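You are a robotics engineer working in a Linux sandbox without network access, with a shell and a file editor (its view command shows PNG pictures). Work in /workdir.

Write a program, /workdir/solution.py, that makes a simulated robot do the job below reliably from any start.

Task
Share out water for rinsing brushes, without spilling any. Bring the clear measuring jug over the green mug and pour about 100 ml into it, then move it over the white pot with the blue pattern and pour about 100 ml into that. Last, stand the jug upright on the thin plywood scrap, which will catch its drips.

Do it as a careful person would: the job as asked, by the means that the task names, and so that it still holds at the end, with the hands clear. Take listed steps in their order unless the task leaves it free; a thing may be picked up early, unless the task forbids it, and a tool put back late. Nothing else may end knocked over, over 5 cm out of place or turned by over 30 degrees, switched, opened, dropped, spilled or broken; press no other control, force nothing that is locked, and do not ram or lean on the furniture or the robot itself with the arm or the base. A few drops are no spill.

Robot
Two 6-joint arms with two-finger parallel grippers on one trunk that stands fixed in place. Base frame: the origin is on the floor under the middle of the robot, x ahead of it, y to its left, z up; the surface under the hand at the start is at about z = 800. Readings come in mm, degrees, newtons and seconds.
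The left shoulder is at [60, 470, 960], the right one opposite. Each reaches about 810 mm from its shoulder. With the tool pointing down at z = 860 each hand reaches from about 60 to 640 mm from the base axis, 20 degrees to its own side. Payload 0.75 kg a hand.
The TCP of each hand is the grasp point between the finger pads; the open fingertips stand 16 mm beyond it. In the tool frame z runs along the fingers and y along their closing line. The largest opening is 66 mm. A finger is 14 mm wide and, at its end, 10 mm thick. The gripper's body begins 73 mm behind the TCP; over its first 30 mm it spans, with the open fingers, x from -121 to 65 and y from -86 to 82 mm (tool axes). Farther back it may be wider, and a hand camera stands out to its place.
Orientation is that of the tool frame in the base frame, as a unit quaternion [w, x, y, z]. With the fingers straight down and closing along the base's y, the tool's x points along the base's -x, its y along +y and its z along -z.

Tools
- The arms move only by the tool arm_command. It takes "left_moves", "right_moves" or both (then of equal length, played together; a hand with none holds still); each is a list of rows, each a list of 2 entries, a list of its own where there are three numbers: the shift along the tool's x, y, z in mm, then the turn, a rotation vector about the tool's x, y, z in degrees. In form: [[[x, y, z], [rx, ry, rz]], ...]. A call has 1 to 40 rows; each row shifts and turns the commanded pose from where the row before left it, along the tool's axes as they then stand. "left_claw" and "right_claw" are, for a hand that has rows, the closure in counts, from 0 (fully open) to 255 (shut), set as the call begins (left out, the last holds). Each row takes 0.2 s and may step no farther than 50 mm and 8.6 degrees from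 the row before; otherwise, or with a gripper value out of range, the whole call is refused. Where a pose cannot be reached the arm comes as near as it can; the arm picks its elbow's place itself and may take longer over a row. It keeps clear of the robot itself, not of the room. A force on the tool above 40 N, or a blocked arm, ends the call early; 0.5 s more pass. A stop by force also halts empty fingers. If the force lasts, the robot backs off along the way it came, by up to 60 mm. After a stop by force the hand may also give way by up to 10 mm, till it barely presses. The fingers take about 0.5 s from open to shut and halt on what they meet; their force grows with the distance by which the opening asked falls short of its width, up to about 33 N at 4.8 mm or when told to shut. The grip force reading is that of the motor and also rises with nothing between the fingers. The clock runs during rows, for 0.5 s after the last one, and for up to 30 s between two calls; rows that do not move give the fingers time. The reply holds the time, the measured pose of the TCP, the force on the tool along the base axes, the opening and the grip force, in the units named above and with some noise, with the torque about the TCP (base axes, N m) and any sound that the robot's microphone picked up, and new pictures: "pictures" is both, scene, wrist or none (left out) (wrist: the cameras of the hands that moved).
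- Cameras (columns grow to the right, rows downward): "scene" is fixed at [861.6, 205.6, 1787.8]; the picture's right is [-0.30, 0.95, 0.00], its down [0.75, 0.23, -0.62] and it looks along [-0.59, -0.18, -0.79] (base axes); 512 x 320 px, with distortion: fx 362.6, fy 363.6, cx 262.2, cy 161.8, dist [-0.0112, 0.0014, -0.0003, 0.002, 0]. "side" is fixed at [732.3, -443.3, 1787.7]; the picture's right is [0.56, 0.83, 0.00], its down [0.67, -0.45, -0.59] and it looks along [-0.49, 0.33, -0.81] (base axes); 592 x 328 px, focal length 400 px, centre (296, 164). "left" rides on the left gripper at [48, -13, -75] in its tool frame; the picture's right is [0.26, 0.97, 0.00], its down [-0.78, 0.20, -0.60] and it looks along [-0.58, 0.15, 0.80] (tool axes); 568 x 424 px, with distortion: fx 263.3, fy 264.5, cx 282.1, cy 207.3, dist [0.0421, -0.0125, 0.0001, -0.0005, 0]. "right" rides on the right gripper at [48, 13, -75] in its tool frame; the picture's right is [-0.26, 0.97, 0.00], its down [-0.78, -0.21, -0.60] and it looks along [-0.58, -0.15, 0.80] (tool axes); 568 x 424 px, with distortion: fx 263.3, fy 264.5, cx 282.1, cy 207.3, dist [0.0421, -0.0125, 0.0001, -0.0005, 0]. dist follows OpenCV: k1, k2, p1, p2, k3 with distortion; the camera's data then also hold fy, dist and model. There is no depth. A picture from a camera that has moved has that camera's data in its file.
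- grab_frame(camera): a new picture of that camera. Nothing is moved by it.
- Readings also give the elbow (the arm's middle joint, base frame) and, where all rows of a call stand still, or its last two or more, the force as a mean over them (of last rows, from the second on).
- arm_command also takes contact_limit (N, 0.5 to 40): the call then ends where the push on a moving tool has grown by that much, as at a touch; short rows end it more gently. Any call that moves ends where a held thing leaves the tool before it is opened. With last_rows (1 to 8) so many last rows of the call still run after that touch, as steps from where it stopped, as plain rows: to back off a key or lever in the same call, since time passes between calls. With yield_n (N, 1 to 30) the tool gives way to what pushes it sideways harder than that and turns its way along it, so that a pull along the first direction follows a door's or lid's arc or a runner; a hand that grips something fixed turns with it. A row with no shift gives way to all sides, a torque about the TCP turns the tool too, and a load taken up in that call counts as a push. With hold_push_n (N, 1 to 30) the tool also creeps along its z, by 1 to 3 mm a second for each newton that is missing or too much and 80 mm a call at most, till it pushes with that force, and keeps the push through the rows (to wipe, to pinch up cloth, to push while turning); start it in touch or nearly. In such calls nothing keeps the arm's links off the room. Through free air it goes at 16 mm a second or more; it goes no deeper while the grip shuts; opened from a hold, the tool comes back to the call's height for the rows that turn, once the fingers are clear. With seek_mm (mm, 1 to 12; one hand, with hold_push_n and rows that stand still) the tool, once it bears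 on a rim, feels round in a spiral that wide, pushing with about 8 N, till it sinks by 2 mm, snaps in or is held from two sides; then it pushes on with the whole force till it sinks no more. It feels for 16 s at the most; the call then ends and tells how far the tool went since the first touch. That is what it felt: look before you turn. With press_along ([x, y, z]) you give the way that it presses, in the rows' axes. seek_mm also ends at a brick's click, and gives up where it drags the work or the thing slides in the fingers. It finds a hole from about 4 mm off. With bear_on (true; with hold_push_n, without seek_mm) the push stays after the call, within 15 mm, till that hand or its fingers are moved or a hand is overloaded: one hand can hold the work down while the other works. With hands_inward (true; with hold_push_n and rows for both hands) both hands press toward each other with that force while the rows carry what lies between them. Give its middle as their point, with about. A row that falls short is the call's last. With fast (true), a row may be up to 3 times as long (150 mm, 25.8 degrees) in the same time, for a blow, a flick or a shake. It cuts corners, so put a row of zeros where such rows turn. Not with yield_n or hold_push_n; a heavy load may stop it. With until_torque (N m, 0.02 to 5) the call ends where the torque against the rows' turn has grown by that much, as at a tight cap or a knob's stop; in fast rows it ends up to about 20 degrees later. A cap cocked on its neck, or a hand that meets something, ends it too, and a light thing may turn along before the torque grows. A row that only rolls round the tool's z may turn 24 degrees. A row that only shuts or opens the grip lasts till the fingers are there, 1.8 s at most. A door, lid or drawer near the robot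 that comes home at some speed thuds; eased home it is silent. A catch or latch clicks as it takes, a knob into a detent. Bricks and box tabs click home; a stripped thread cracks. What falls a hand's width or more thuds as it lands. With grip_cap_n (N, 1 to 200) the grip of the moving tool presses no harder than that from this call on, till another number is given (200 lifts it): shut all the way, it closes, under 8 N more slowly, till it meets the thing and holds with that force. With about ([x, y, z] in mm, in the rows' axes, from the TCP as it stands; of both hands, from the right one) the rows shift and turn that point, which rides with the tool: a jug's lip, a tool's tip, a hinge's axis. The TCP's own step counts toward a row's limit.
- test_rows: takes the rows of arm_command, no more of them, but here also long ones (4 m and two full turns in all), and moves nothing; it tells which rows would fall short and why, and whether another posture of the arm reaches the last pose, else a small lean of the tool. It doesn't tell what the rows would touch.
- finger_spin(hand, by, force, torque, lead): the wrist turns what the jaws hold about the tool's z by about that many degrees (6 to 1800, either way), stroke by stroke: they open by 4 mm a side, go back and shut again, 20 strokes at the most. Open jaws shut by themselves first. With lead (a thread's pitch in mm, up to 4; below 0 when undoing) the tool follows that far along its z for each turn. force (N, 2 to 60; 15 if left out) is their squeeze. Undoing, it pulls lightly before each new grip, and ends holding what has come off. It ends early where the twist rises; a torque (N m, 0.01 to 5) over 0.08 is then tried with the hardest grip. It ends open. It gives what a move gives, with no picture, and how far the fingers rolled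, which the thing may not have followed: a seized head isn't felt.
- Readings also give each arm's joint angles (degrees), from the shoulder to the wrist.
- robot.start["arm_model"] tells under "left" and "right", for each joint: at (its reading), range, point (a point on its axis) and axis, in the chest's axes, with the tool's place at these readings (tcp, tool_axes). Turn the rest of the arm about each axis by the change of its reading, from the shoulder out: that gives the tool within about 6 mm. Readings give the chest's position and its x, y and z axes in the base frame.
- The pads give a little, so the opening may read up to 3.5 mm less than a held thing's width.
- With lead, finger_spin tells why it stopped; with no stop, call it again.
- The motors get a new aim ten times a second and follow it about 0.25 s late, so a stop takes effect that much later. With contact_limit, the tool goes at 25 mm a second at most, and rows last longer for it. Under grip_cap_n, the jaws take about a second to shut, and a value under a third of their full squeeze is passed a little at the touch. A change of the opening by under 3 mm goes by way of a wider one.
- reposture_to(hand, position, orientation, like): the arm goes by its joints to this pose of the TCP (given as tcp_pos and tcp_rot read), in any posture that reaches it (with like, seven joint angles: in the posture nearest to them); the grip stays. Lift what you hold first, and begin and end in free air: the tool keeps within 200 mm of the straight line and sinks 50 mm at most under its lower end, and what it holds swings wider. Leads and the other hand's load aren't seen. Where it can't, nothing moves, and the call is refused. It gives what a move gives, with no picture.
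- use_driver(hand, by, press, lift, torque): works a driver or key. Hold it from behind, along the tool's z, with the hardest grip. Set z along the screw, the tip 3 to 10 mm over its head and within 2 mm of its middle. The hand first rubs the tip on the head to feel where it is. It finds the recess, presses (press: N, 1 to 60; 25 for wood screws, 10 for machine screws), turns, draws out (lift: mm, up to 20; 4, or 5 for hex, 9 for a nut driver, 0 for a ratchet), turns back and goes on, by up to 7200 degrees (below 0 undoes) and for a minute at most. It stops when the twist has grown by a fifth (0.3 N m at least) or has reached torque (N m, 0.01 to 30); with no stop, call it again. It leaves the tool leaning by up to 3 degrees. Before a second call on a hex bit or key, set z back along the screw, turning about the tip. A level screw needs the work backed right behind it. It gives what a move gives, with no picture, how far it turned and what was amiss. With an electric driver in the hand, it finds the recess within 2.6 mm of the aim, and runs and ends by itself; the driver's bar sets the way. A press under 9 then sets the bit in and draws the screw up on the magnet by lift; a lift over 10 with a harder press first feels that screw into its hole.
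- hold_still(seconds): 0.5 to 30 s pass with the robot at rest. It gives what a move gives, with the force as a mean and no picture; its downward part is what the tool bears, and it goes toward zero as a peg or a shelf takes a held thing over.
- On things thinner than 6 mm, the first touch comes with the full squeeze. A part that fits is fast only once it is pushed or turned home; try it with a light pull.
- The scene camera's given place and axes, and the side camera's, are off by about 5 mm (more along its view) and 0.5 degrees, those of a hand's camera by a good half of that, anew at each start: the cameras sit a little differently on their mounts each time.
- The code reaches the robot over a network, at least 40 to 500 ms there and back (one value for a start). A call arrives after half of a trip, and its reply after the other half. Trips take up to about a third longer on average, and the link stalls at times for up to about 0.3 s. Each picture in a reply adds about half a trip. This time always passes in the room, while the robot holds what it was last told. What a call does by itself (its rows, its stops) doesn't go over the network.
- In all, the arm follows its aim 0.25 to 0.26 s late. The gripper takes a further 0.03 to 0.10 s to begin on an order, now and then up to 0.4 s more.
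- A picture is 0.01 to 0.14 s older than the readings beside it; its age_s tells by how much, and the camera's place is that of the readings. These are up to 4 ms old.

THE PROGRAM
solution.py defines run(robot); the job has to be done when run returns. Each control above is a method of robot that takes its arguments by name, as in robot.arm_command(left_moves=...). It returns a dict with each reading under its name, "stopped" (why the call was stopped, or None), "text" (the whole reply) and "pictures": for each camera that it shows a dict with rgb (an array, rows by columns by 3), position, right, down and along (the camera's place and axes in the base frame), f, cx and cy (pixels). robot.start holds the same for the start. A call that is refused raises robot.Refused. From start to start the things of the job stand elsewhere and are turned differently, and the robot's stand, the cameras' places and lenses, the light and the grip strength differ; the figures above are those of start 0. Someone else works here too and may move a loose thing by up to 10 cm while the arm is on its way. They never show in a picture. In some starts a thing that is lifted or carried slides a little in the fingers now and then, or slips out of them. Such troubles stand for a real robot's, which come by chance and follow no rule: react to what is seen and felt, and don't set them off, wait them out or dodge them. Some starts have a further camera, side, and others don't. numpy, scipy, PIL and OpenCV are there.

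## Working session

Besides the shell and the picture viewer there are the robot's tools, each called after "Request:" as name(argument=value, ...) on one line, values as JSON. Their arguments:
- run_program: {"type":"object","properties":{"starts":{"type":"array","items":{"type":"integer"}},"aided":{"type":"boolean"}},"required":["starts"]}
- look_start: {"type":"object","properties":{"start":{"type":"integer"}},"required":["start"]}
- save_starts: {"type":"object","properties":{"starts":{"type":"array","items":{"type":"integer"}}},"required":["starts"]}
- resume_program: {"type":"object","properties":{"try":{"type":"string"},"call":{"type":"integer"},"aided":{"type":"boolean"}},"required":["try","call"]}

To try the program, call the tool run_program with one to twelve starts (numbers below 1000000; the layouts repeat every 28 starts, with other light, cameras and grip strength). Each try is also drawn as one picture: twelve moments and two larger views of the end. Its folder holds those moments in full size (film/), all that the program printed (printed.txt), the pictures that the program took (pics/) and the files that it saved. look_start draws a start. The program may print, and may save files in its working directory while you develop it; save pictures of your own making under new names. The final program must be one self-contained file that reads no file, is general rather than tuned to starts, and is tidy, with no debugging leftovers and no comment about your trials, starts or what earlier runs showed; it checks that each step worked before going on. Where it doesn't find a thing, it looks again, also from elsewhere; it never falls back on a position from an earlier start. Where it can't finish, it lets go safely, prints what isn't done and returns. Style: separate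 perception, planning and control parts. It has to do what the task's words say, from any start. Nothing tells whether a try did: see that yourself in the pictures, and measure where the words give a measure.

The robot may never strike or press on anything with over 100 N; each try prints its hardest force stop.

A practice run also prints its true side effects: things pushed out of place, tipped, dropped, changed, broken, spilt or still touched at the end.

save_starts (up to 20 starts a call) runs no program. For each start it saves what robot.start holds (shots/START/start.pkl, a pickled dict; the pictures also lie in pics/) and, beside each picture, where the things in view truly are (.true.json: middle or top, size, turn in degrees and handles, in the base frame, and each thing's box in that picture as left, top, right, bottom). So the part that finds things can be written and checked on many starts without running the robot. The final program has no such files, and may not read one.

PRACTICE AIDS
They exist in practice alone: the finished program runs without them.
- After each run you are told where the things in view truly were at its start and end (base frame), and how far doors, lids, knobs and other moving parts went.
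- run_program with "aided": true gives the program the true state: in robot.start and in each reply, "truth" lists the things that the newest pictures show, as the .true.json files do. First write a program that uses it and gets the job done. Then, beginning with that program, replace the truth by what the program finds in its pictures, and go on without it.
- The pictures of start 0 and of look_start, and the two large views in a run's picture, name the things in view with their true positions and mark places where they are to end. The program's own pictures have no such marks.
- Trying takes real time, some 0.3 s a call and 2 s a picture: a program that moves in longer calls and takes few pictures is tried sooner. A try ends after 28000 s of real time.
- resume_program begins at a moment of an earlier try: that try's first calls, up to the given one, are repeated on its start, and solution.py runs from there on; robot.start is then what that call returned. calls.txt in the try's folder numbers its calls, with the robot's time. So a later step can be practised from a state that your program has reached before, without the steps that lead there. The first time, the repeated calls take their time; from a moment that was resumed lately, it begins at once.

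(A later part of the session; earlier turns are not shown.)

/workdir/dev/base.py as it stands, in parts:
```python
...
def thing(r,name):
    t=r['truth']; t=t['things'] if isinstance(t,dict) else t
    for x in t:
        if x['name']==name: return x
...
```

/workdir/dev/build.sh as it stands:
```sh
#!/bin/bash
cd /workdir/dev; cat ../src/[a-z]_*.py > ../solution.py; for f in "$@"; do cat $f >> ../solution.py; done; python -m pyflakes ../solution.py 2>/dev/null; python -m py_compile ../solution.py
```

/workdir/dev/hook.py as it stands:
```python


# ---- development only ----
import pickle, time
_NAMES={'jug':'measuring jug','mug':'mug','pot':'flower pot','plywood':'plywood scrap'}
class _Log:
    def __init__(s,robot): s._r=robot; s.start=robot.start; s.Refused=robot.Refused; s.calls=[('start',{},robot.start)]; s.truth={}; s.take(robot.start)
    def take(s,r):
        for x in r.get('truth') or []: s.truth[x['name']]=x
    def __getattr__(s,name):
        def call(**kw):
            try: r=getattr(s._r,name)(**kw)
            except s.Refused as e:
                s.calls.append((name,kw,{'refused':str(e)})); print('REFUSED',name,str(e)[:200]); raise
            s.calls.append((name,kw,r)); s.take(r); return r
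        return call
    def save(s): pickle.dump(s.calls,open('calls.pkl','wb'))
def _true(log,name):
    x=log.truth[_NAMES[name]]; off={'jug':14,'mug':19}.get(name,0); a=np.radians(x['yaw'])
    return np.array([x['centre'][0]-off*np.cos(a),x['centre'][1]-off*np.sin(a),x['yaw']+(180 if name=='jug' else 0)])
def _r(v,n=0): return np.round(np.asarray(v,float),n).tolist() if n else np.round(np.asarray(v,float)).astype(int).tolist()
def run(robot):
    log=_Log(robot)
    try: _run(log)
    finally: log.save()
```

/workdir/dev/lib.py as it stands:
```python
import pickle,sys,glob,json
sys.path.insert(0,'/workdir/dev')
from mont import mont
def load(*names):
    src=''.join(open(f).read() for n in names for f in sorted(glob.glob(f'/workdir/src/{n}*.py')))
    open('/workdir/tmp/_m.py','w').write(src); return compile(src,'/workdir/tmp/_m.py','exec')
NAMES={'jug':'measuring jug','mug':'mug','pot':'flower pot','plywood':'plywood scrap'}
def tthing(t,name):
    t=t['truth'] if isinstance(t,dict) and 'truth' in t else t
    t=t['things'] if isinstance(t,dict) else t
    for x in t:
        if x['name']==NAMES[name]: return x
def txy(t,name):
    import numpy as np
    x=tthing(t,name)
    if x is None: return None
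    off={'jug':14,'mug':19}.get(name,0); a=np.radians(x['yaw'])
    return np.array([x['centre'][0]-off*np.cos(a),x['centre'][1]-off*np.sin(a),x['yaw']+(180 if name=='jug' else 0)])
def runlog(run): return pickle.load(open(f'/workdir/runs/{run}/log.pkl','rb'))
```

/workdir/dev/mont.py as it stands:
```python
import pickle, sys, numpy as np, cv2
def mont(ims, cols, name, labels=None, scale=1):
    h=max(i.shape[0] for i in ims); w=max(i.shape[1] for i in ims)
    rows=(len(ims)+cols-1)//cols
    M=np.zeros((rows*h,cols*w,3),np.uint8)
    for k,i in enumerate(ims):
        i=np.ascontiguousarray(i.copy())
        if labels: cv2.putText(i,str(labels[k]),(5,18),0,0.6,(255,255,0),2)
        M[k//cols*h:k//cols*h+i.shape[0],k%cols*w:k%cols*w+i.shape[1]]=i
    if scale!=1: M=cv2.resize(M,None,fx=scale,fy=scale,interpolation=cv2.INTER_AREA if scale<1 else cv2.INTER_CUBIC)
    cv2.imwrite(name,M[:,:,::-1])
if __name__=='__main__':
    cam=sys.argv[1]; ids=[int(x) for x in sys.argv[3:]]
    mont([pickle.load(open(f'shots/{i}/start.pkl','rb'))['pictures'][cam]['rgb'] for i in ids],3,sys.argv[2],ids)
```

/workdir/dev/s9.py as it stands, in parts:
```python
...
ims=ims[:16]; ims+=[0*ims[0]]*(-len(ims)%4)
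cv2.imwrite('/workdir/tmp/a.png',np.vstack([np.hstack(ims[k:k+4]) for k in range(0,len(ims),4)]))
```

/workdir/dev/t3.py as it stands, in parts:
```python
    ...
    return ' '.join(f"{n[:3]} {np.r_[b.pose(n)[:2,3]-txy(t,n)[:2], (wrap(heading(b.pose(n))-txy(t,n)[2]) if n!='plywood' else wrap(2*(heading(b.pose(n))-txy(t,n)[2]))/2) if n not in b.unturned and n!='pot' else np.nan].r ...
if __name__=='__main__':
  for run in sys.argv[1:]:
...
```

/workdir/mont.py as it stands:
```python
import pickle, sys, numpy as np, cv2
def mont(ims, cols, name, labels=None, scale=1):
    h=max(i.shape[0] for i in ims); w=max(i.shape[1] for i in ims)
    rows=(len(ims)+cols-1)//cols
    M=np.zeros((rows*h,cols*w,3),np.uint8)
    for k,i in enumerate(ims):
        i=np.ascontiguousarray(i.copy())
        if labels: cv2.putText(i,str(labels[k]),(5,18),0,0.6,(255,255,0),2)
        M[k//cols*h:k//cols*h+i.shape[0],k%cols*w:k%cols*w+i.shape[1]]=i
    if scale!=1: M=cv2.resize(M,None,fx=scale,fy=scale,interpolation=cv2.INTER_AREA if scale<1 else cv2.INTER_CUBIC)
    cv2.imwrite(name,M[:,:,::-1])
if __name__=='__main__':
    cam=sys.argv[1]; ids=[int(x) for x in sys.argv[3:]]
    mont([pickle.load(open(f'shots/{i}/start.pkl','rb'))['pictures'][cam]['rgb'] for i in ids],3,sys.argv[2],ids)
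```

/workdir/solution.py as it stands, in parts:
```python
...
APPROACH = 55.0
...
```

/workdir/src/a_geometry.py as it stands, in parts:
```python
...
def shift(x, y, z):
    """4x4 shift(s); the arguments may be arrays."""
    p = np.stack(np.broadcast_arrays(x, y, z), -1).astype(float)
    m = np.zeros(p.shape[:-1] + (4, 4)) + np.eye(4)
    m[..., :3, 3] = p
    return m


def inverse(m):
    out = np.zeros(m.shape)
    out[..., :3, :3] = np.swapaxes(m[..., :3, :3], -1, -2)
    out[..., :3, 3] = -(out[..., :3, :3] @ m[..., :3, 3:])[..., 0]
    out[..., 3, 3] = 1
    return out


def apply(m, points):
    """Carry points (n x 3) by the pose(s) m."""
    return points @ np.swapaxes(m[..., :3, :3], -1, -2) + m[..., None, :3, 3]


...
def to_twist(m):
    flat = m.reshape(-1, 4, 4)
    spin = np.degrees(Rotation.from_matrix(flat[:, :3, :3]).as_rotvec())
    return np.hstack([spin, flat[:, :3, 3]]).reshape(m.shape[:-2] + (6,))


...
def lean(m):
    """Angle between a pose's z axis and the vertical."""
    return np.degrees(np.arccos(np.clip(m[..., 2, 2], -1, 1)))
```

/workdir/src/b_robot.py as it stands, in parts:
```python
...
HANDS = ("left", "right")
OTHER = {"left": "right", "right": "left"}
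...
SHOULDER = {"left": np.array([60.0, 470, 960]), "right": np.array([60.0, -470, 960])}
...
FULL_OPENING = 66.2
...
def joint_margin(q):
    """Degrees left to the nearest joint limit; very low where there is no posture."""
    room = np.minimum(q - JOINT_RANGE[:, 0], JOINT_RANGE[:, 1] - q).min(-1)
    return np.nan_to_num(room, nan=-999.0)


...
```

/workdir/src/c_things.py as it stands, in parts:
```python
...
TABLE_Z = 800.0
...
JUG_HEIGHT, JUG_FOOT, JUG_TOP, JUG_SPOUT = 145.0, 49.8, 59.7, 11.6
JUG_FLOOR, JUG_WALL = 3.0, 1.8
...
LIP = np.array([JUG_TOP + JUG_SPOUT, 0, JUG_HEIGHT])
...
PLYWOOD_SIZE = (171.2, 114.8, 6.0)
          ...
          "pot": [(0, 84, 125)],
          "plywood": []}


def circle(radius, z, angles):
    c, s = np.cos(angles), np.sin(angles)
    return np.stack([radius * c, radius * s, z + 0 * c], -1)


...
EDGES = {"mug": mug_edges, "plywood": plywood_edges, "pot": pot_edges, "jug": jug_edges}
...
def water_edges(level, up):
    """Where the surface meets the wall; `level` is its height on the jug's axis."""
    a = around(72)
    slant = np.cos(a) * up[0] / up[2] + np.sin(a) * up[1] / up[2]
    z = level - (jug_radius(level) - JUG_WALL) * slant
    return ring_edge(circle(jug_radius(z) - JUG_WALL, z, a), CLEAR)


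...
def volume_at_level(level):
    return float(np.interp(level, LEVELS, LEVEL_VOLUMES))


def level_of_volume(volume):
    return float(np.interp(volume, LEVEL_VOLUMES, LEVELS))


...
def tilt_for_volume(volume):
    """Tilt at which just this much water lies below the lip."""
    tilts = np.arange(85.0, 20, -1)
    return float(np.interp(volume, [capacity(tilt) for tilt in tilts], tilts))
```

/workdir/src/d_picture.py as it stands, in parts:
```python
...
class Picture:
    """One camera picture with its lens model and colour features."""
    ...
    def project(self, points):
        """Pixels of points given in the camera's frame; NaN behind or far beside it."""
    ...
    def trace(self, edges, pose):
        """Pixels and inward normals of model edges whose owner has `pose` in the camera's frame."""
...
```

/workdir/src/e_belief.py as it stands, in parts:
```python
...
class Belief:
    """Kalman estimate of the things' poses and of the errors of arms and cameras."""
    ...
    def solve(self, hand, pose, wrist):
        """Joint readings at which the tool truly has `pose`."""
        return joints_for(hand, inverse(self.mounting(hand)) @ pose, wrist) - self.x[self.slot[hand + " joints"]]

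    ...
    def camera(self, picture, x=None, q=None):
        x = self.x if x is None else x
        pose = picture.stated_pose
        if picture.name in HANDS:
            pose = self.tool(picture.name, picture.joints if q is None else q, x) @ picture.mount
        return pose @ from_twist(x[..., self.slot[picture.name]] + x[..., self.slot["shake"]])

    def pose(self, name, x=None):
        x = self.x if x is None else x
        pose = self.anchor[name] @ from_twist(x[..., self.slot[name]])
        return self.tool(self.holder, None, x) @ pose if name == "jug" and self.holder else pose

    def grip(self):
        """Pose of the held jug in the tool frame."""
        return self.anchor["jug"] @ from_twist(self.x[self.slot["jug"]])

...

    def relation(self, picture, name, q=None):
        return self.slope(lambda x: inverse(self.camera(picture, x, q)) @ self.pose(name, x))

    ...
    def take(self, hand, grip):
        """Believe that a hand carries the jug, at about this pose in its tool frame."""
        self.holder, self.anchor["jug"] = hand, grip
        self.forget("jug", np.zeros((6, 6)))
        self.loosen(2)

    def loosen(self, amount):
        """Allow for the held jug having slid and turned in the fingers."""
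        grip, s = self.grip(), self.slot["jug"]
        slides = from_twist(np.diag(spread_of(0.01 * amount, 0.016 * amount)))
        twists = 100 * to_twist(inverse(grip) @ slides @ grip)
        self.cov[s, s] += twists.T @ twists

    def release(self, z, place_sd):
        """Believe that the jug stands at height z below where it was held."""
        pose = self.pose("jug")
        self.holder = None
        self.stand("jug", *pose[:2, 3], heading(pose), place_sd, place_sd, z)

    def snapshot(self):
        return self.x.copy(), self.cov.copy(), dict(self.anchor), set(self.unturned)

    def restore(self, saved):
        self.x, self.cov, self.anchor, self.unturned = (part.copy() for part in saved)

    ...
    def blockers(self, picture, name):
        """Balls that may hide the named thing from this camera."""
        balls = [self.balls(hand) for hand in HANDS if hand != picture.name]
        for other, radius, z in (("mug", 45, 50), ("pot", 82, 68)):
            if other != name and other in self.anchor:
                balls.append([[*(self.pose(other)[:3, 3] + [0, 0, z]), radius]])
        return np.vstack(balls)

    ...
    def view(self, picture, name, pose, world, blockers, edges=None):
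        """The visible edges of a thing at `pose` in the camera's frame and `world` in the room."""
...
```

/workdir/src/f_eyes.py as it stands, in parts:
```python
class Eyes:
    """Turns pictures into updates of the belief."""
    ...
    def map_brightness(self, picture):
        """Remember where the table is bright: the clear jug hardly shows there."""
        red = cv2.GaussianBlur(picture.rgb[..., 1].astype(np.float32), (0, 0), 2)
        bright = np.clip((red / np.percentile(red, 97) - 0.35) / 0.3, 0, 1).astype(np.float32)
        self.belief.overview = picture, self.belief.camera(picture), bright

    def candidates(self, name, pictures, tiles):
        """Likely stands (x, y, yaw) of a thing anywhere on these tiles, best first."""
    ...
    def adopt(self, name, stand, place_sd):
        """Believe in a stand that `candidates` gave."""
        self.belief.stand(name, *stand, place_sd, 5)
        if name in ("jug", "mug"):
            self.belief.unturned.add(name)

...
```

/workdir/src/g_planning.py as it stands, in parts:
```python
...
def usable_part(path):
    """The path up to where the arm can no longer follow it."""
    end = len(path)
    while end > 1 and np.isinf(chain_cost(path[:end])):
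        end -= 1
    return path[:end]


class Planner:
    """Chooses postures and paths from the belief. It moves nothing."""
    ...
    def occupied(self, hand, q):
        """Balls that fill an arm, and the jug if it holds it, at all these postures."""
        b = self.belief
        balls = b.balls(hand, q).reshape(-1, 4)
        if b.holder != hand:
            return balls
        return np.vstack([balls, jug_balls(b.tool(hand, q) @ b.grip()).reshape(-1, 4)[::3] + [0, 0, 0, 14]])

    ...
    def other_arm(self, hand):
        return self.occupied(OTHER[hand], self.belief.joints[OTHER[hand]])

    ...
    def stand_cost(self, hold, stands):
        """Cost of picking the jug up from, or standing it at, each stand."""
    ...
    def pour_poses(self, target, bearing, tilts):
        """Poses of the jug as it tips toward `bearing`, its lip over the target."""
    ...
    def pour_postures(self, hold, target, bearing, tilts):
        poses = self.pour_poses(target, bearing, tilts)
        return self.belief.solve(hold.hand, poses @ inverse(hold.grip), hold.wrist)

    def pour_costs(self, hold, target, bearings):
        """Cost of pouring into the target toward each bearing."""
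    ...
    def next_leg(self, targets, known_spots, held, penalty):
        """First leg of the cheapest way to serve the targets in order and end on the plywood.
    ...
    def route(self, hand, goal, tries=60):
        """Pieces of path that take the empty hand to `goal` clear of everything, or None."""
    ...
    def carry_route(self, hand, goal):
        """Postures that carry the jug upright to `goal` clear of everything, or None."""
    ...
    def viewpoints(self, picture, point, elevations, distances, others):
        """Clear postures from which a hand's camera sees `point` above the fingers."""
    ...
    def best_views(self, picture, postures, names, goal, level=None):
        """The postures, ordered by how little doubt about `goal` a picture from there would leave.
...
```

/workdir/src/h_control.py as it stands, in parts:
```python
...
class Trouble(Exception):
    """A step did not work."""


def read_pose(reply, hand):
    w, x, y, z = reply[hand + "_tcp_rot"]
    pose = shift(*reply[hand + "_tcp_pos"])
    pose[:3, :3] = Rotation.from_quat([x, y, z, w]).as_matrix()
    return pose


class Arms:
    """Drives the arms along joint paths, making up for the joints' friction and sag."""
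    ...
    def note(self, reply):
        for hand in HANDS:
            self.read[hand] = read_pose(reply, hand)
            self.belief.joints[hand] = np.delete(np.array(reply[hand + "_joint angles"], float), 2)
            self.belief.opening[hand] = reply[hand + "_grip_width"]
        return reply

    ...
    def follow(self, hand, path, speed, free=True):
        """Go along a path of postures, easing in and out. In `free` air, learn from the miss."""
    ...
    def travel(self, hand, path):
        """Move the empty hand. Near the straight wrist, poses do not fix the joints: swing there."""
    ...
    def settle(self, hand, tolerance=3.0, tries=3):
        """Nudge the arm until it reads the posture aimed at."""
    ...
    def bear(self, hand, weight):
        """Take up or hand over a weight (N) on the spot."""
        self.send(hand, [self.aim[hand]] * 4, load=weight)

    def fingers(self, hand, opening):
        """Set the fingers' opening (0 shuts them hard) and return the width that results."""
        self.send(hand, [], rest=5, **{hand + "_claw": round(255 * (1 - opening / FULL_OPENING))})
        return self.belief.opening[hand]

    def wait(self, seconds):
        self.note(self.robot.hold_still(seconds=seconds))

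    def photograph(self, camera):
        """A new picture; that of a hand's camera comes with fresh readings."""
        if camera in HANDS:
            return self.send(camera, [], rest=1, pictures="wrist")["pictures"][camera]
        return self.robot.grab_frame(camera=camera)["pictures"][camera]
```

```bash
cd /workdir; cat > src/i_job.py <<'E'


# =============================================================================
# The job
# =============================================================================

class Job:
    """Finds the things, then plans and does one step at a time, checking each."""

    TILES = list(itertools.product(range(240, 661, 60), range(-620, 450, 60)))
    PORTION, NEAR_ENOUGH = 100.0, 9.0
    POUR_HEAD = 2.0         # degrees beyond the geometric tilt that the water needs to run off
    MOST_TROUBLES = 8

    def __init__(self, robot):
        self.belief = Belief()
        self.eyes = Eyes(self.belief)
        self.planner = Planner(self.belief)
        self.arms = Arms(robot, self.belief)
        self.fixed = [name for name in ("scene", "side") if name in robot.start["pictures"]]
        self.waiting = ["mug", "pot"]
        self.poured = dict.fromkeys(self.waiting, 0.0)
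        self.volume = None      # of the water in the jug, once it has been seen
        self.head = self.POUR_HEAD
        self.hold = None
        self.spots = []         # where the jug has stood
        self.failures = Counter()
        self.finished = False

    # --- moving and looking -----------------------------------------------------------

    def go(self, hand, posture):
        """Take the empty hand to a posture. False if no clear way is found."""
        pieces = self.planner.route(hand, posture)
        for piece in pieces or ():
            self.arms.travel(hand, piece)
        return pieces is not None

    def rest(self, hand):
        if np.abs(self.belief.joints[hand] - REST).max() > 4 and not self.go(hand, REST):
            raise Trouble(f"there is no clear way to draw back the {hand} arm")

    def snap(self, camera):
        data = self.arms.photograph(camera)
        return self.eyes.picture(camera, data, self.arms.read.get(camera))

    def post(self, hand, names, goal, busy=(), level=None):
        """Move an empty hand to a good place to see the named things, clear of the balls `busy`."""
        b, planner = self.belief, self.planner
        if b.opening[hand] < FULL_OPENING - 3:
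            self.arms.fingers(hand, FULL_OPENING)
        point = np.mean([apply(b.pose(name), MIDDLES[name][None])[0] for name in names], 0)
        elevations = (22, 34, 46) if level else (72, 84) if names[0] in b.unturned else (42, 58, 75)
        others = np.vstack([planner.other_arm(hand), *busy])
        sample = self.eyes.samples[hand]
        postures = planner.viewpoints(sample, point, elevations, (250, 320, 400, 490), others)
        return any(self.go(hand, q) for q in planner.best_views(sample, postures, names, goal, level)[:6])

    def look(self, hand, names, goal):
        """Look at standing things with a hand's camera. Returns the Fits of what was seen."""
        self.rest(OTHER[hand])
        return self.eyes.observe(self.snap(hand), names) if self.post(hand, names, goal) else {}

    def inspect(self, name):
        """Whether a close look shows the thing where it is believed to be."""
        b = self.belief
        near, far = sorted(HANDS, key=lambda hand: math.dist(b.pose(name)[:3, 3], SHOULDER[hand]))
        misses = 0
        for hand in (near, near, far, near, far):
            if name not in self.look(hand, [name], lambda x: b.pose(name, x)):
                misses += 1
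            elif name != "jug" or name not in b.unturned:
                return True
            if misses > 2:
                break
        return False

    def overviews(self):
        """Sets of pictures of the table: from the fixed cameras, then from a hand above each part."""
        for hand in HANDS:
            self.rest(hand)
        yield [self.snap(camera) for camera in self.fixed]
        for hand, y in (("right", -120), ("left", 120), ("right", -360), ("left", 320)):
            self.rest(OTHER[hand])
            postures = self.planner.viewpoints(self.eyes.samples[hand], (430, y, TABLE_Z), (65, 80), (450,),
                                               self.planner.other_arm(hand))
            if any(self.go(hand, q) for q in postures[:6]):
                yield [self.snap(hand)]

    def find(self, name):
        """Search the table for a thing that is not where it was believed to be."""
        for pictures in self.overviews():
            for stand in self.eyes.candidates(name, pictures, self.TILES)[:2]:
                saved = self.belief.snapshot()
                self.eyes.adopt(name, stand, 20)
                if self.inspect(name):
                    return
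                self.belief.restore(saved)
        raise Lost(f"the {name} was not found standing on the table")

    def survey(self):
        """Find all four things and look at each from close by."""
        first = [self.snap(hand) for hand in HANDS]
        pictures = next(self.overviews())
        self.eyes.map_brightness(pictures[0])
        for name in EDGES:
            for stand in self.eyes.candidates(name, pictures, self.TILES)[:1]:
                self.eyes.adopt(name, stand, 20)
        for picture in pictures + first:
            self.eyes.observe(picture)
        for name in EDGES:
            if name not in self.belief.anchor or not self.inspect(name):
                self.find(name)

    def glance(self, cameras, names):
        """Take in a picture from each camera. Returns the names of the things seen."""
        return {name for camera in cameras for name in self.eyes.observe(self.snap(camera), names)}

    def has_moved(self, name, before, distance):
        return name in self.belief.unturned - {"mug"} or math.dist(self.belief.pose(name)[:2, 3], before[:2, 3]) > distance

    # --- picking the jug up -------------------------------------------------------------

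    def sight_jug(self, hold):
        """Look with the hand that is to grasp until its way to the jug is known well."""
        b, before = self.belief, self.belief.pose("jug")
        for _ in range(5):
            posture = self.planner.way_in(hold, b.pose("jug"))[-1]
            if self.has_moved("jug", before, 25) or np.isnan(posture).any():
                return False

            def goal(x):
                return inverse(b.tool(hold.hand, posture, x)) @ b.pose("jug", x) @ hold.tool

            if "jug" in self.look(hold.hand, ["jug"], goal) and b.doubt(goal) < 2.4:
                return not self.has_moved("jug", before, 25)
        raise Trouble("the jug could not be seen well enough to grasp it")

    def pick_up(self, hold):
        b, arms, planner, hand = self.belief, self.arms, self.planner, hold.hand
        if not self.sight_jug(hold):
            return
        stand = b.pose("jug")
        arms.fingers(hand, hold.opening)
        if np.isinf(planner.stand_cost(hold, stand[None])[0]) or not self.go(hand, planner.way_in(hold, stand)[0]):
            raise Trouble("there is no clear way to the jug")
        seen = self.glance([hand, *self.fixed], ["jug"])
        if self.has_moved("jug", stand, 8):
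            return
        stand = b.pose("jug")
        way_in = planner.way_in(hold, stand)
        arms.follow(hand, way_in[:3], Arms.SLOW)
        arms.follow(hand, way_in[2:], Arms.SLOW, free=False)
        arms.settle(hand)
        if arms.miss(hand) > 8 or not hold.widths[0] < arms.fingers(hand, 0) < hold.widths[1]:
            self.let_go(hold)
            raise Trouble("the fingers did not close on the jug as they should")

        if all(math.dist(stand[:2, 3], spot) > 20 for spot in self.spots):
            self.spots.append(tuple(stand[:2, 3]))
        self.hold = hold
        b.take(hand, replace(hold, tool=inverse(stand) @ b.tool(hand)).grip)
        arms.bear(hand, self.weight())
        arms.follow(hand, usable_part(planner.way_up(self.held(), stand)), Arms.SLOW)
        self.check_grip()

    def weight(self):
        return 1.4 + (self.volume or 290) / 102

    def held(self):
        """The present Hold as it is measured. After too long a slide it is not fit to pour with."""
        tool = inverse(self.belief.grip())
        slide = to_twist(inverse(self.hold.tool) @ tool)
        firm = tool[2, 3] < self.hold.tool[2, 3] + 19 and slide[5] > -8 and abs(slide[1]) < 12
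        return replace(self.hold, tool=tool, droop=0, pours=self.hold.pours and firm)

    def check_grip(self):
        if self.belief.opening[self.hold.hand] < self.hold.widths[0]:
            raise Trouble("the jug has left the fingers")

    def let_go(self, hold):
        """Open the fingers and draw them straight back."""
        b, hand = self.belief, hold.hand
        self.arms.fingers(hand, hold.opening)
        back = b.tool(hand, self.arms.aim[hand]) @ shift(0, 0, np.linspace(0, -APPROACH, 4))
        self.arms.follow(hand, usable_part(b.solve(hand, back, hold.wrist)), Arms.SLOW, free=False)

    # --- carrying and watching ----------------------------------------------------------

    def carry(self, goals):
        """Carry the jug to the first of these postures that has a clear way. Returns its index."""
        hand = self.hold.hand
        self.rest(OTHER[hand])
        for index, goal in enumerate(goals):
            path = self.planner.carry_route(hand, goal)
            if path is not None:
                self.arms.follow(hand, path, Arms.CAREFUL)
                self.check_grip()
                return index
        raise Trouble("there is no clear way to carry the jug")

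    def watch(self, name, work, level=None):
        """Post the free hand to see the held jug and a thing, clear of the postures of the `work`."""
        b, hand = self.belief, self.hold.hand
        b.loosen(1)
        busy = [self.planner.occupied(hand, work)]
        return self.post(OTHER[hand], ["jug", name], lambda x: inverse(b.pose(name, x)) @ b.pose("jug", x), busy, level)

    def see_held(self, name):
        """A picture from the watching hand, or None unless it shows both the held jug and the thing."""
        self.check_grip()
        self.belief.loosen(1)
        picture = self.snap(OTHER[self.hold.hand])
        seen = set(self.eyes.observe(picture, ["jug", name]))
        if name not in seen:
            seen |= self.glance(self.fixed, [name]) & {name}
        return picture if {"jug", name} <= seen else None

    # --- pouring ----------------------------------------------------------------------------

    def gauge(self, target, work, expected, spread):
        """The water in the upright jug, as seen from the present or another viewpoint; else None."""
        low, high = (level_of_volume(expected + side * spread) for side in (-1, 1))
        for attempt in range(3):
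            if attempt and not self.watch(target, work, level_of_volume(expected)):
                break
            picture = self.see_held(target)
            level = picture and self.eyes.water_level(picture, max(low, JUG_FLOOR + 6), high)
            if level:
                return volume_at_level(level)
        return None

    def tip(self, target, bearing, first, last, speed):
        """Tip the jug from one tilt to another, its lip staying over the target."""
        hold, tilts = self.held(), np.linspace(first, last, 2 + int(abs(last - first) / 3))
        path = self.planner.pour_postures(hold, target, bearing, tilts)
        if not (joint_margin(path) > 0).all():
            raise Trouble(f"the jug cannot be tipped over the {target} from here")
        self.arms.follow(hold.hand, path, speed)

    def pour(self, target, bearing, keep):
        """Tip the jug until about `keep` stays in it, and bring it upright again. Returns the tilt."""
        b, hand, place = self.belief, self.hold.hand, self.belief.pose(target)
        brink, full = tilt_for_volume(self.volume) - 7, tilt_for_volume(keep) + self.head
        self.tip(target, bearing, 0, brink, Arms.CAREFUL)
        try:
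            for _ in range(3):
                if not self.see_held(target) or self.has_moved(target, place, 12):
                    raise Trouble(f"the jug's lip was not seen over the {target}")
                miss = apply(b.pose("jug"), LIP[None]) - apply(self.planner.pour_poses(target, bearing, brink)[0], LIP[None])
                if np.linalg.norm(miss) < 6:
                    break
                self.tip(target, bearing, brink, brink, Arms.SLOW)
            self.tip(target, bearing, brink, full, Arms.SLOW)
            self.arms.wait(2.0)
            self.see_held(target)
            reached = lean(b.pose("jug"))
            self.tip(target, bearing, full, brink - 5, Arms.CAREFUL)
            self.arms.wait(1.0)
        finally:
            self.upright(target, bearing, place)
        return reached

    def upright(self, target, bearing, place):
        self.tip(target, bearing, lean(self.belief.pose("jug")), 0, Arms.CAREFUL)
        self.arms.wait(1.5)

    def serve(self, target):
        """Bring the jug over the target and pour its portion, measuring what has left the jug."""
        b, planner, place = self.belief, self.planner, self.belief.pose(target)
        bearings = np.arange(0, 360, 10)
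        costs = planner.pour_costs(self.held(), target, bearings)
        bearings = bearings[np.argsort(costs)[:min(8, np.isfinite(costs).sum())]]
        works = planner.pour_postures(self.held(), target, bearings, POUR_TILTS)
        choice = self.carry(works[:, 0])
        bearing, work = bearings[choice], works[choice, ::2]

        expected, spread = (self.volume, 25) if self.volume else (330, 200)
        if not self.watch(target, work, level_of_volume(expected)):
            raise Trouble(f"there is no place from which to watch the {target}")
        volume = self.gauge(target, work, expected, spread)
        if self.has_moved(target, place, 15) or not self.held().pours:
            return
        self.volume = volume or self.volume
        if not self.volume or np.isinf(planner.pour_costs(self.held(), target, [bearing])[0]):
            raise Trouble(f"the water cannot be measured and poured over the {target} from here")

        for _ in range(5):
            missing = self.PORTION - self.poured[target]
            if missing < self.NEAR_ENOUGH:
                self.waiting.remove(target)
                return
            keep = self.volume - min(missing, 75)
            tilt = self.pour(target, bearing, keep)
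            left = self.gauge(target, work, keep, 70) or keep
            print(f"DBG {target} vol {self.volume:.0f} keep {keep:.0f} left {left:.0f} cmd {tilt_for_volume(keep) + self.head:.1f} reached {tilt:.1f} geo {tilt_for_volume(left):.1f}")
            self.head += tilt_for_volume(keep) - tilt_for_volume(left)
            self.poured[target] += self.volume - left
            self.volume = left
            self.arms.bear(self.hold.hand, self.weight())
        raise Trouble(f"the {target} has not had its portion")

    # --- standing the jug -----------------------------------------------------------------------

    def set_down(self, stand):
        """Carry the jug over a stand, make sure of the place, lower it and let go."""
        b, planner, hand = self.belief, self.planner, self.hold.hand
        board = b.pose("plywood")
        way_up = usable_part(planner.way_up(self.held(), stand))
        height = len(way_up) - self.carry(way_up[:1:-1])
        beside = min(("mug", "pot", "plywood"), key=lambda name: math.dist(b.pose(name)[:2, 3], stand[:2, 3]))
        work = np.vstack([way_up[::2], planner.way_in(self.held(), stand)[:1]])
        for _ in range(2):
            if self.watch(beside, work) and self.see_held(beside):
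                break
        self.glance(self.fixed, ["mug", "pot", "plywood"])
        if self.has_moved("plywood", board, 15):
            return
        if stand[2, 3] > TABLE_Z + 1:
            stand = shift(*(b.pose("plywood") - board)[:2, 3], 0) @ stand
        self.lower(stand, height)

    def lower(self, stand, height):
        b, arms, planner, hold = self.belief, self.arms, self.planner, self.held()
        if np.isinf(planner.stand_cost(hold, stand[None])[0]):
            raise Trouble("the jug cannot be stood there as it is held now")
        arms.follow(hold.hand, usable_part(planner.way_up(hold, stand))[:height][:0:-1][[0, *range(height - 1)]], Arms.SLOW)
        arms.settle(hold.hand)
        arms.follow(hold.hand, planner.way_up(hold, shift(0, 0, -2) @ stand)[1::-1], Arms.SLOW, free=False)
        arms.bear(hold.hand, 0)
        if b.pose("jug")[2, 3] > stand[2, 3] + 10:
            raise Trouble("the jug did not come down to its stand")
        b.release(stand[2, 3], 5)
        self.hold = None
        self.let_go(hold)

    def on_plywood(self):
        b = self.belief
        place = (inverse(b.pose("plywood")) @ b.pose("jug"))[:2, 3]
        return (np.abs(place) < np.array(PLYWOOD_SIZE[:2]) / 2 - JUG_FOOT + 12).all()

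    # --- the whole ----------------------------------------------------------------------------------

    def step(self):
        """Plan afresh and do the next thing."""
        b, held = self.belief, self.hold and self.held()
        if not held and "jug" in b.unturned and not self.inspect("jug"):
            self.find("jug")
        if not held and not self.waiting and self.on_plywood():
            self.finished = self.inspect("plywood") and self.inspect("jug") and self.on_plywood()
            if not self.finished:
                b.unturned.add("jug")
            return

        def penalty(hold, step):
            return 3 * self.failures[self.hold if hold is held else hold, step]

        leg = self.planner.next_leg(self.waiting, self.spots or [tuple(b.pose("jug")[:2, 3])], held, penalty)
        if leg is None:
            raise Lost("the arms cannot reach what is left of the job")
        attempt = self.hold or leg.hold, "jug" if not held else leg.targets[0] if leg.targets else "plywood"
        print("DBG", attempt[1], leg.hold.hand, HOLDS.index(attempt[0]), leg.targets, leg.last)
        try:
            if not held:
                self.pick_up(leg.hold)
            elif leg.targets:
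                self.serve(leg.targets[0])
            else:
                self.set_down(leg.stand)
        except Trouble:
            self.failures[attempt] += 1
            raise

    def do(self):
        self.survey()
        for _ in range(20):
            self.step()
            if self.finished:
                break
        for hand in HANDS:
            self.rest(hand)
        print("DBG", self.finished, self.poured)
E
python - <<'E'
p='/workdir/src/c_things.py'; s=open(p).read()
s=s.replace('''          "plywood": []}
''','''          "plywood": []}
MIDDLES = {"jug": np.array([-15.0, 0, 80]), "mug": np.array([0.0, 0, 70]),
           "pot": np.array([0.0, 0, 90]), "plywood": np.zeros(3)}
''')
open(p,'w').write(s)
p='/workdir/src/e_belief.py'; s=open(p).read()
s=s.replace('''    def relation(self''','''    def doubt(self, function):
        """Standard deviation (mm) of the position that a pose-valued function of the state gives."""
        slope = self.slope(function)[1][3:]
        return math.sqrt(np.trace(slope @ self.cov @ slope.T))

    def relation(self''')
open(p,'w').write(s)
p='/workdir/src/h_control.py'; s=open(p).read()
s=s.replace('''    """A step did not work."""
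''','''    """A step did not work; another way may."""


class Lost(Exception):
    """The job cannot be finished."""
''')
open(p,'w').write(s)
E
cat > dev/y1.py <<'E'
_SHOTS=[]
def _state(b): return dict(x=b.x.copy(),cov=b.cov.copy(),anchor=dict(b.anchor),unturned=set(b.unturned),holder=b.holder,joints=dict(b.joints),opening=dict(b.opening))
def _run(log):
    j=Job(log); b=j.belief; E=j.eyes; obs=E.observe; wl=E.water_level; pic=E.picture
    def picture(name,data,tool=None):
        p=pic(name,data,tool); p.call=len(log.calls)-1; return p
    def observe(p,focus=()):
        st=_state(b); seen=obs(p,focus)
        _SHOTS.append(dict(kind='obs',call=p.call,name=p.name,focus=list(focus),state=st,after=_state(b),seen={k:(round(f.share,2),round(f.expected)) for k,f in seen.items()})); return seen
    def water_level(p,lo,hi):
        L=wl(p,lo,hi); _SHOTS.append(dict(kind='level',call=p.call,name=p.name,state=_state(b),lo=lo,hi=hi,level=L)); print('DBG level',p.call,L); return L
    E.picture,E.observe,E.water_level=picture,observe,water_level
    try: j.do()
    finally: pickle.dump(_SHOTS,open('shots.pkl','wb'))
E
dev/build.sh hook.py y1.py
```

```text
(no output)
```

Request:
run_program(starts=[14], aided=true)

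```text
start 14: the program crashed; ended at 296 s after 90 calls; force stops 0; side effects: jug is still touched; picture: runs/017_start14/film.png
truly, at the start (base frame, mm): measuring jug middle [327.0, -120.0, 872.0], turned 179.0 degrees; mug middle [465.0, 69.0, 847.0], turned 80.0 degrees; flower pot middle [488.0, -397.0, 863.0], turned 51.0 degrees; plywood scrap middle [341.0, 82.0, 803.0], turned -89.0 degrees
truly, at the end (base frame, mm): measuring jug middle [489.0, -245.0, 1026.0], turned 90.0 degrees; mug middle [465.0, 69.0, 847.0], turned 80.0 degrees; flower pot middle [488.0, -397.0, 863.0], turned 51.0 degrees; plywood scrap middle [341.0, 82.0, 803.0], turned -89.0 degrees; measuring tape hook middle [720.0, -59.0, 817.0], slid to 50.0 (shut 0.0, open 50.0)
truly, parts that move: spray bottle trigger turns from 0 (shut) to 20 (open) degrees: -0 at the start, -0 to -0 on the way, -0 at the end; measuring tape slides from 0 (shut) to 50 (open) mm: 50 at the start, 44 to 50 on the way, 50 at the end; measuring tape hook slides from 0 (shut) to 50 (open) mm: 50 at the start, 50 to 50 on the way, 50 at the end
DBG jug right 11 ['mug', 'pot'] True
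DBG mug right 11 ['mug', 'pot'] True
DBG level 35 42.12638475071877
DBG level 45 35.10025039461583
DBG mug vol 302 keep 227 left 245 cmd 63.6 reached 63.2 geo 60.7
DBG level 56 30.854681890115494
DBG mug vol 245 keep 202 left 211 cmd 65.8 reached 65.7 geo 62.4
DBG level 67 29.604681890115494
DBG mug vol 211 keep 202 left 202 cmd 66.3 reached 66.0 geo 62.9
DBG pot right 11 ['pot'] True
Traceback (most recent call last):
  File "solution.py", line 1853, in run
    try: _run(log)
         ~~~~^^^^^
  File "solution.py", line 1867, in _run
    try: j.do()
         ~~~~^^
  File "solution.py", line 1824, in do
    self.step()
    ~~~~~~~~~^^
  File "solution.py", line 1814, in step
    self.serve(leg.targets[0])
    ~~~~~~~~~~^^^^^^^^^^^^^^^^
  File "solution.py", line 1741, in serve
    tilt = self.pour(target, bearing, keep)
  File "solution.py", line 1696, in pour
    raise Trouble(f"the jug's lip was not seen over the {target}")
<run_path>.Trouble: the jug's lip was not seen over the pot
```

```bash
cd /workdir/dev; cat > vs.py <<'E'
# vs.py RUN [calls...] : list shots, or draw them with the believed edges
from lib import *
exec(load('a','b','c','d_','e_','f_','g_','h_'))
np.set_printoptions(suppress=True,linewidth=200,precision=1)
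class Run:
    def __init__(s,run):
        s.C=pickle.load(open(f'/workdir/runs/{run}/calls.pkl','rb')); s.S=pickle.load(open(f'/workdir/runs/{run}/shots.pkl','rb'))
    def setup(s,sh,key='state'):
        b=Belief(); E=Eyes(b); o=[x for x in s.S if x['name']=='scene'][0]
        E.map_brightness(Picture('scene',s.C[o['call']][2]['pictures']['scene']))
        for k,v in sh[key].items(): setattr(b,k,v.copy() if hasattr(v,'copy') else v)
        r=s.C[sh['call']][2]; n=sh['name']
        if n in HANDS: b.joints[n]=np.delete(np.array(r[n+'_joint angles'],float),2)
        return b,E,E.picture(n,r['pictures'][n],read_pose(r,n) if n in HANDS else None)
def draw(b,p,level=None,z=1,crop=None,dots=True):
    im=cv2.resize(p.rgb[...,::-1],None,fx=z,fy=z,interpolation=cv2.INTER_CUBIC).copy()
    for n in b.anchor:
        pose=b.relation(p,n)[0]
        for col,e in [((0,255,255),None)]+([((255,0,255),water_edges(level,b.pose(n)[2,:3])[::3])] if n=='jug' and level else []):
            v=b.view(p,n,pose,b.pose(n),b.blockers(p,n),e)
            for px,c in zip(v.pixels,v.contrast):
                if dots: cv2.circle(im,tuple(np.rint((px+.5)*z-.5).astype(int).tolist()),0 if z<2 else 1,col if c>.6 else (0,0,255) if e is None else col,-1)
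    if crop:
        c=p.project(apply(b.relation(p,'jug')[0],np.array([[0,0,60.]])))[0]*z; im=cv2.getRectSubPix(im,(crop,crop),tuple(c.tolist()))
    return im
def grid(ims,n,path='/workdir/tmp/a.png'):
    h=max(i.shape[0] for i in ims); w=max(i.shape[1] for i in ims); ims=[cv2.copyMakeBorder(i,0,h-i.shape[0],0,w-i.shape[1],0) for i in ims]; ims+=[0*ims[0]]*(-len(ims)%n)
    cv2.imwrite(path,np.vstack([np.hstack(ims[k:k+n]) for k in range(0,len(ims),n)]))
if __name__=='__main__':
    R=Run(sys.argv[1])
    if len(sys.argv)==2:
        for sh in R.S: print(sh['call'],sh['name'],*((sh['focus'],sh['seen']) if sh['kind']=='obs' else ('LEVEL',sh['level'])))
    else:
        ims=[]
        for c in map(int,sys.argv[2:]):
            sh=[x for x in R.S if x['call']==c][-1]; b,E,p=R.setup(sh,'after' if 'after' in sh else 'state'); im=draw(b,p,sh.get('level'))
            cv2.putText(im,str(c),(5,20),0,.7,(0,255,0),2); ims.append(im)
        grid(ims,2 if len(ims)<5 else 3)
E
python vs.py 017_start14
```

```text
7 scene [] {'mug': (0.81, 96), 'plywood': (0.85, 65), 'pot': (0.96, 63), 'jug': (0.83, 85)}
8 side [] {'mug': (0.89, 97), 'plywood': (0.92, 60), 'pot': (0.94, 81), 'jug': (1.0, 84)}
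3 left [] {'mug': (0.79, 96), 'plywood': (0.84, 70), 'jug': (0.98, 43)}
4 right [] {'plywood': (0.94, 33), 'pot': (0.76, 22), 'jug': (0.9, 68)}
10 left ['mug'] {'mug': (0.69, 93), 'plywood': (0.92, 48), 'jug': (0.87, 38)}
12 left ['plywood'] {'mug': (0.75, 65), 'plywood': (0.83, 70)}
15 right ['pot'] {'pot': (0.84, 53)}
17 right ['jug'] {'mug': (1.0, 39), 'plywood': (0.74, 35), 'jug': (0.73, 111)}
21 right ['jug'] {'mug': (0.9, 30), 'plywood': (0.97, 36), 'jug': (0.84, 107)}
25 right ['jug'] {}
26 scene ['jug'] {'mug': (0.79, 96), 'plywood': (0.86, 65), 'pot': (0.98, 63), 'jug': (0.82, 112)}
27 side ['jug'] {'mug': (0.89, 97), 'plywood': (0.92, 60), 'pot': (0.95, 82), 'jug': (0.93, 117)}
35 left ['jug', 'mug'] {'mug': (0.74, 65), 'plywood': (0.84, 70), 'pot': (0.69, 41), 'jug': (0.64, 67)}
35 left LEVEL 42.12638475071877
37 left ['jug', 'mug'] {'mug': (0.73, 67), 'plywood': (0.67, 70), 'pot': (0.67, 40), 'jug': (0.65, 77)}
40 left ['jug', 'mug'] {'mug': (0.61, 66), 'plywood': (0.7, 70), 'jug': (0.62, 78)}
45 left ['jug', 'mug'] {'mug': (0.73, 66), 'plywood': (0.84, 70), 'jug': (0.67, 68)}
45 left LEVEL 35.10025039461583
48 left ['jug', 'mug'] {'mug': (0.73, 66), 'plywood': (0.66, 70), 'pot': (0.67, 40), 'jug': (0.67, 78)}
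51 left ['jug', 'mug'] {'mug': (0.65, 66), 'plywood': (0.71, 70), 'jug': (0.73, 78)}
56 left ['jug', 'mug'] {'mug': (0.73, 66), 'plywood': (0.83, 70), 'jug': (0.62, 67)}
56 left LEVEL 30.854681890115494
59 left ['jug', 'mug'] {'mug': (0.71, 66), 'plywood': (0.67, 70), 'pot': (0.67, 40), 'jug': (0.67, 77)}
62 left ['jug', 'mug'] {'mug': (0.73, 66), 'plywood': (0.71, 70), 'jug': (0.71, 77)}
67 left ['jug', 'mug'] {'mug': (0.7, 66), 'plywood': (0.77, 70), 'pot': (0.67, 40), 'jug': (0.65, 67)}
67 left LEVEL 29.604681890115494
72 left ['jug', 'pot'] {}
73 scene ['pot'] {'mug': (0.78, 85), 'plywood': (0.7, 27), 'pot': (0.81, 60), 'jug': (0.77, 87)}
74 side ['pot'] {'mug': (0.88, 95), 'plywood': (0.85, 41), 'pot': (0.87, 81), 'jug': (0.85, 89)}
79 left ['jug', 'pot'] {}
80 scene ['pot'] {'mug': (0.68, 65), 'pot': (0.79, 58), 'jug': (0.79, 86)}
81 side ['pot'] {'mug': (0.83, 95), 'plywood': (0.86, 43), 'pot': (0.95, 81), 'jug': (0.85, 88)}
86 left ['jug', 'pot'] {'pot': (0.62, 49)}
88 left ['jug', 'pot'] {'pot': (0.68, 63)}
```

View /workdir/runs/017_start14/film.png

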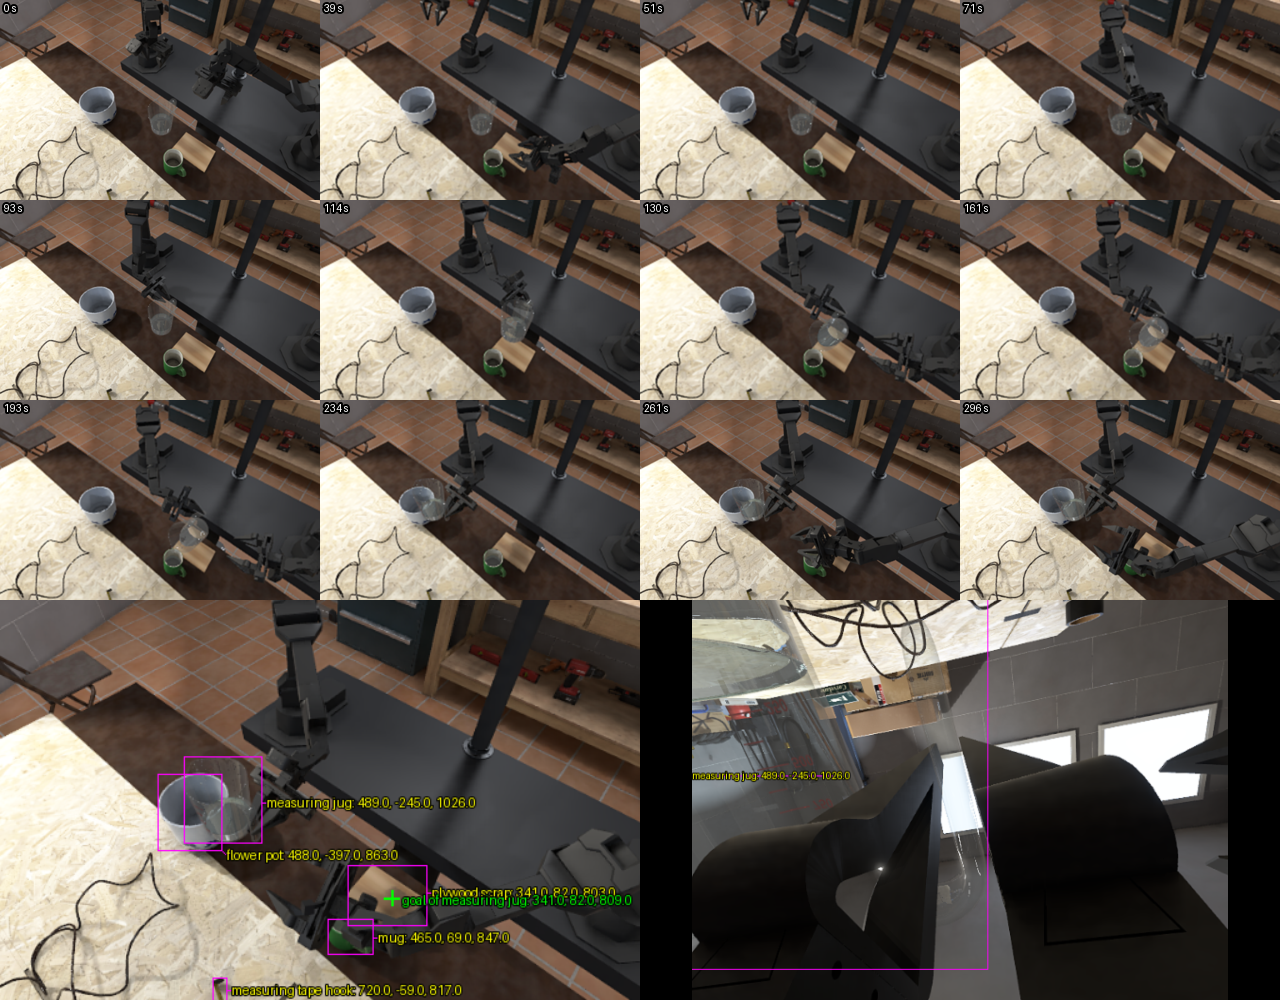

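```bash
cd /workdir; ls; ls src dev runs; wc -l src/*.py; cat dev/build.sh
```

```text
__pycache__
crops.py
dev
mont.py
pics
runs
shots
solution.py
src
start0
tmp
tools_list.py
dev:
base.py
build.sh
e1.py
e2.py
e3.py
e4.py
e5.py
e6.py
e7.py
exp.py
f1.py
geo0.py
geo1.pkl
geo1.py
hook.py
id0.pkl
id0.py
id1.py
id2.pkl
id2.py
id3.py
id4.py
lib.py
mont.py
pr.sh
s3.py
s4.py
s6.py
s7.py
s8.py
s9.py
sc.py
showlog.py
t1.py
t2.py
t3.py
t4.py
t5.py
use.sh
vs.py
w1.py
x1.py
x2.py
x3.py
y1.py

runs:
003_start9
004_start18
005_start18
006_start18
007_start18
008_start14
008_start21
008_start9
009_start12
009_start21
009_start3
009_start9
010_start12
010_start17
011_start17
012_start12
012_start17
013_start12
013_start17
014_start12
014_start17
014_start40
014_start45
015_start12
015_start17
015_start40
015_start45
016_start13
016_start3
016_start40
017_start14

src:
a_geometry.py
b_robot.py
c_things.py
d_picture.py
e_belief.py
f_eyes.py
g_planning.py
h_control.py
i_job.py
   82 src/a_geometry.py
   87 src/b_robot.py
  176 src/c_things.py
  105 src/d_picture.py
  269 src/e_belief.py
  150 src/f_eyes.py
  416 src/g_planning.py
  162 src/h_control.py
  382 src/i_job.py
 1829 total
#!/bin/bash
cd /workdir/dev; cat ../src/[a-z]_*.py > ../solution.py; for f in "$@"; do cat $f >> ../solution.py; done; python -m pyflakes ../solution.py 2>/dev/null; python -m py_compile ../solution.py
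```

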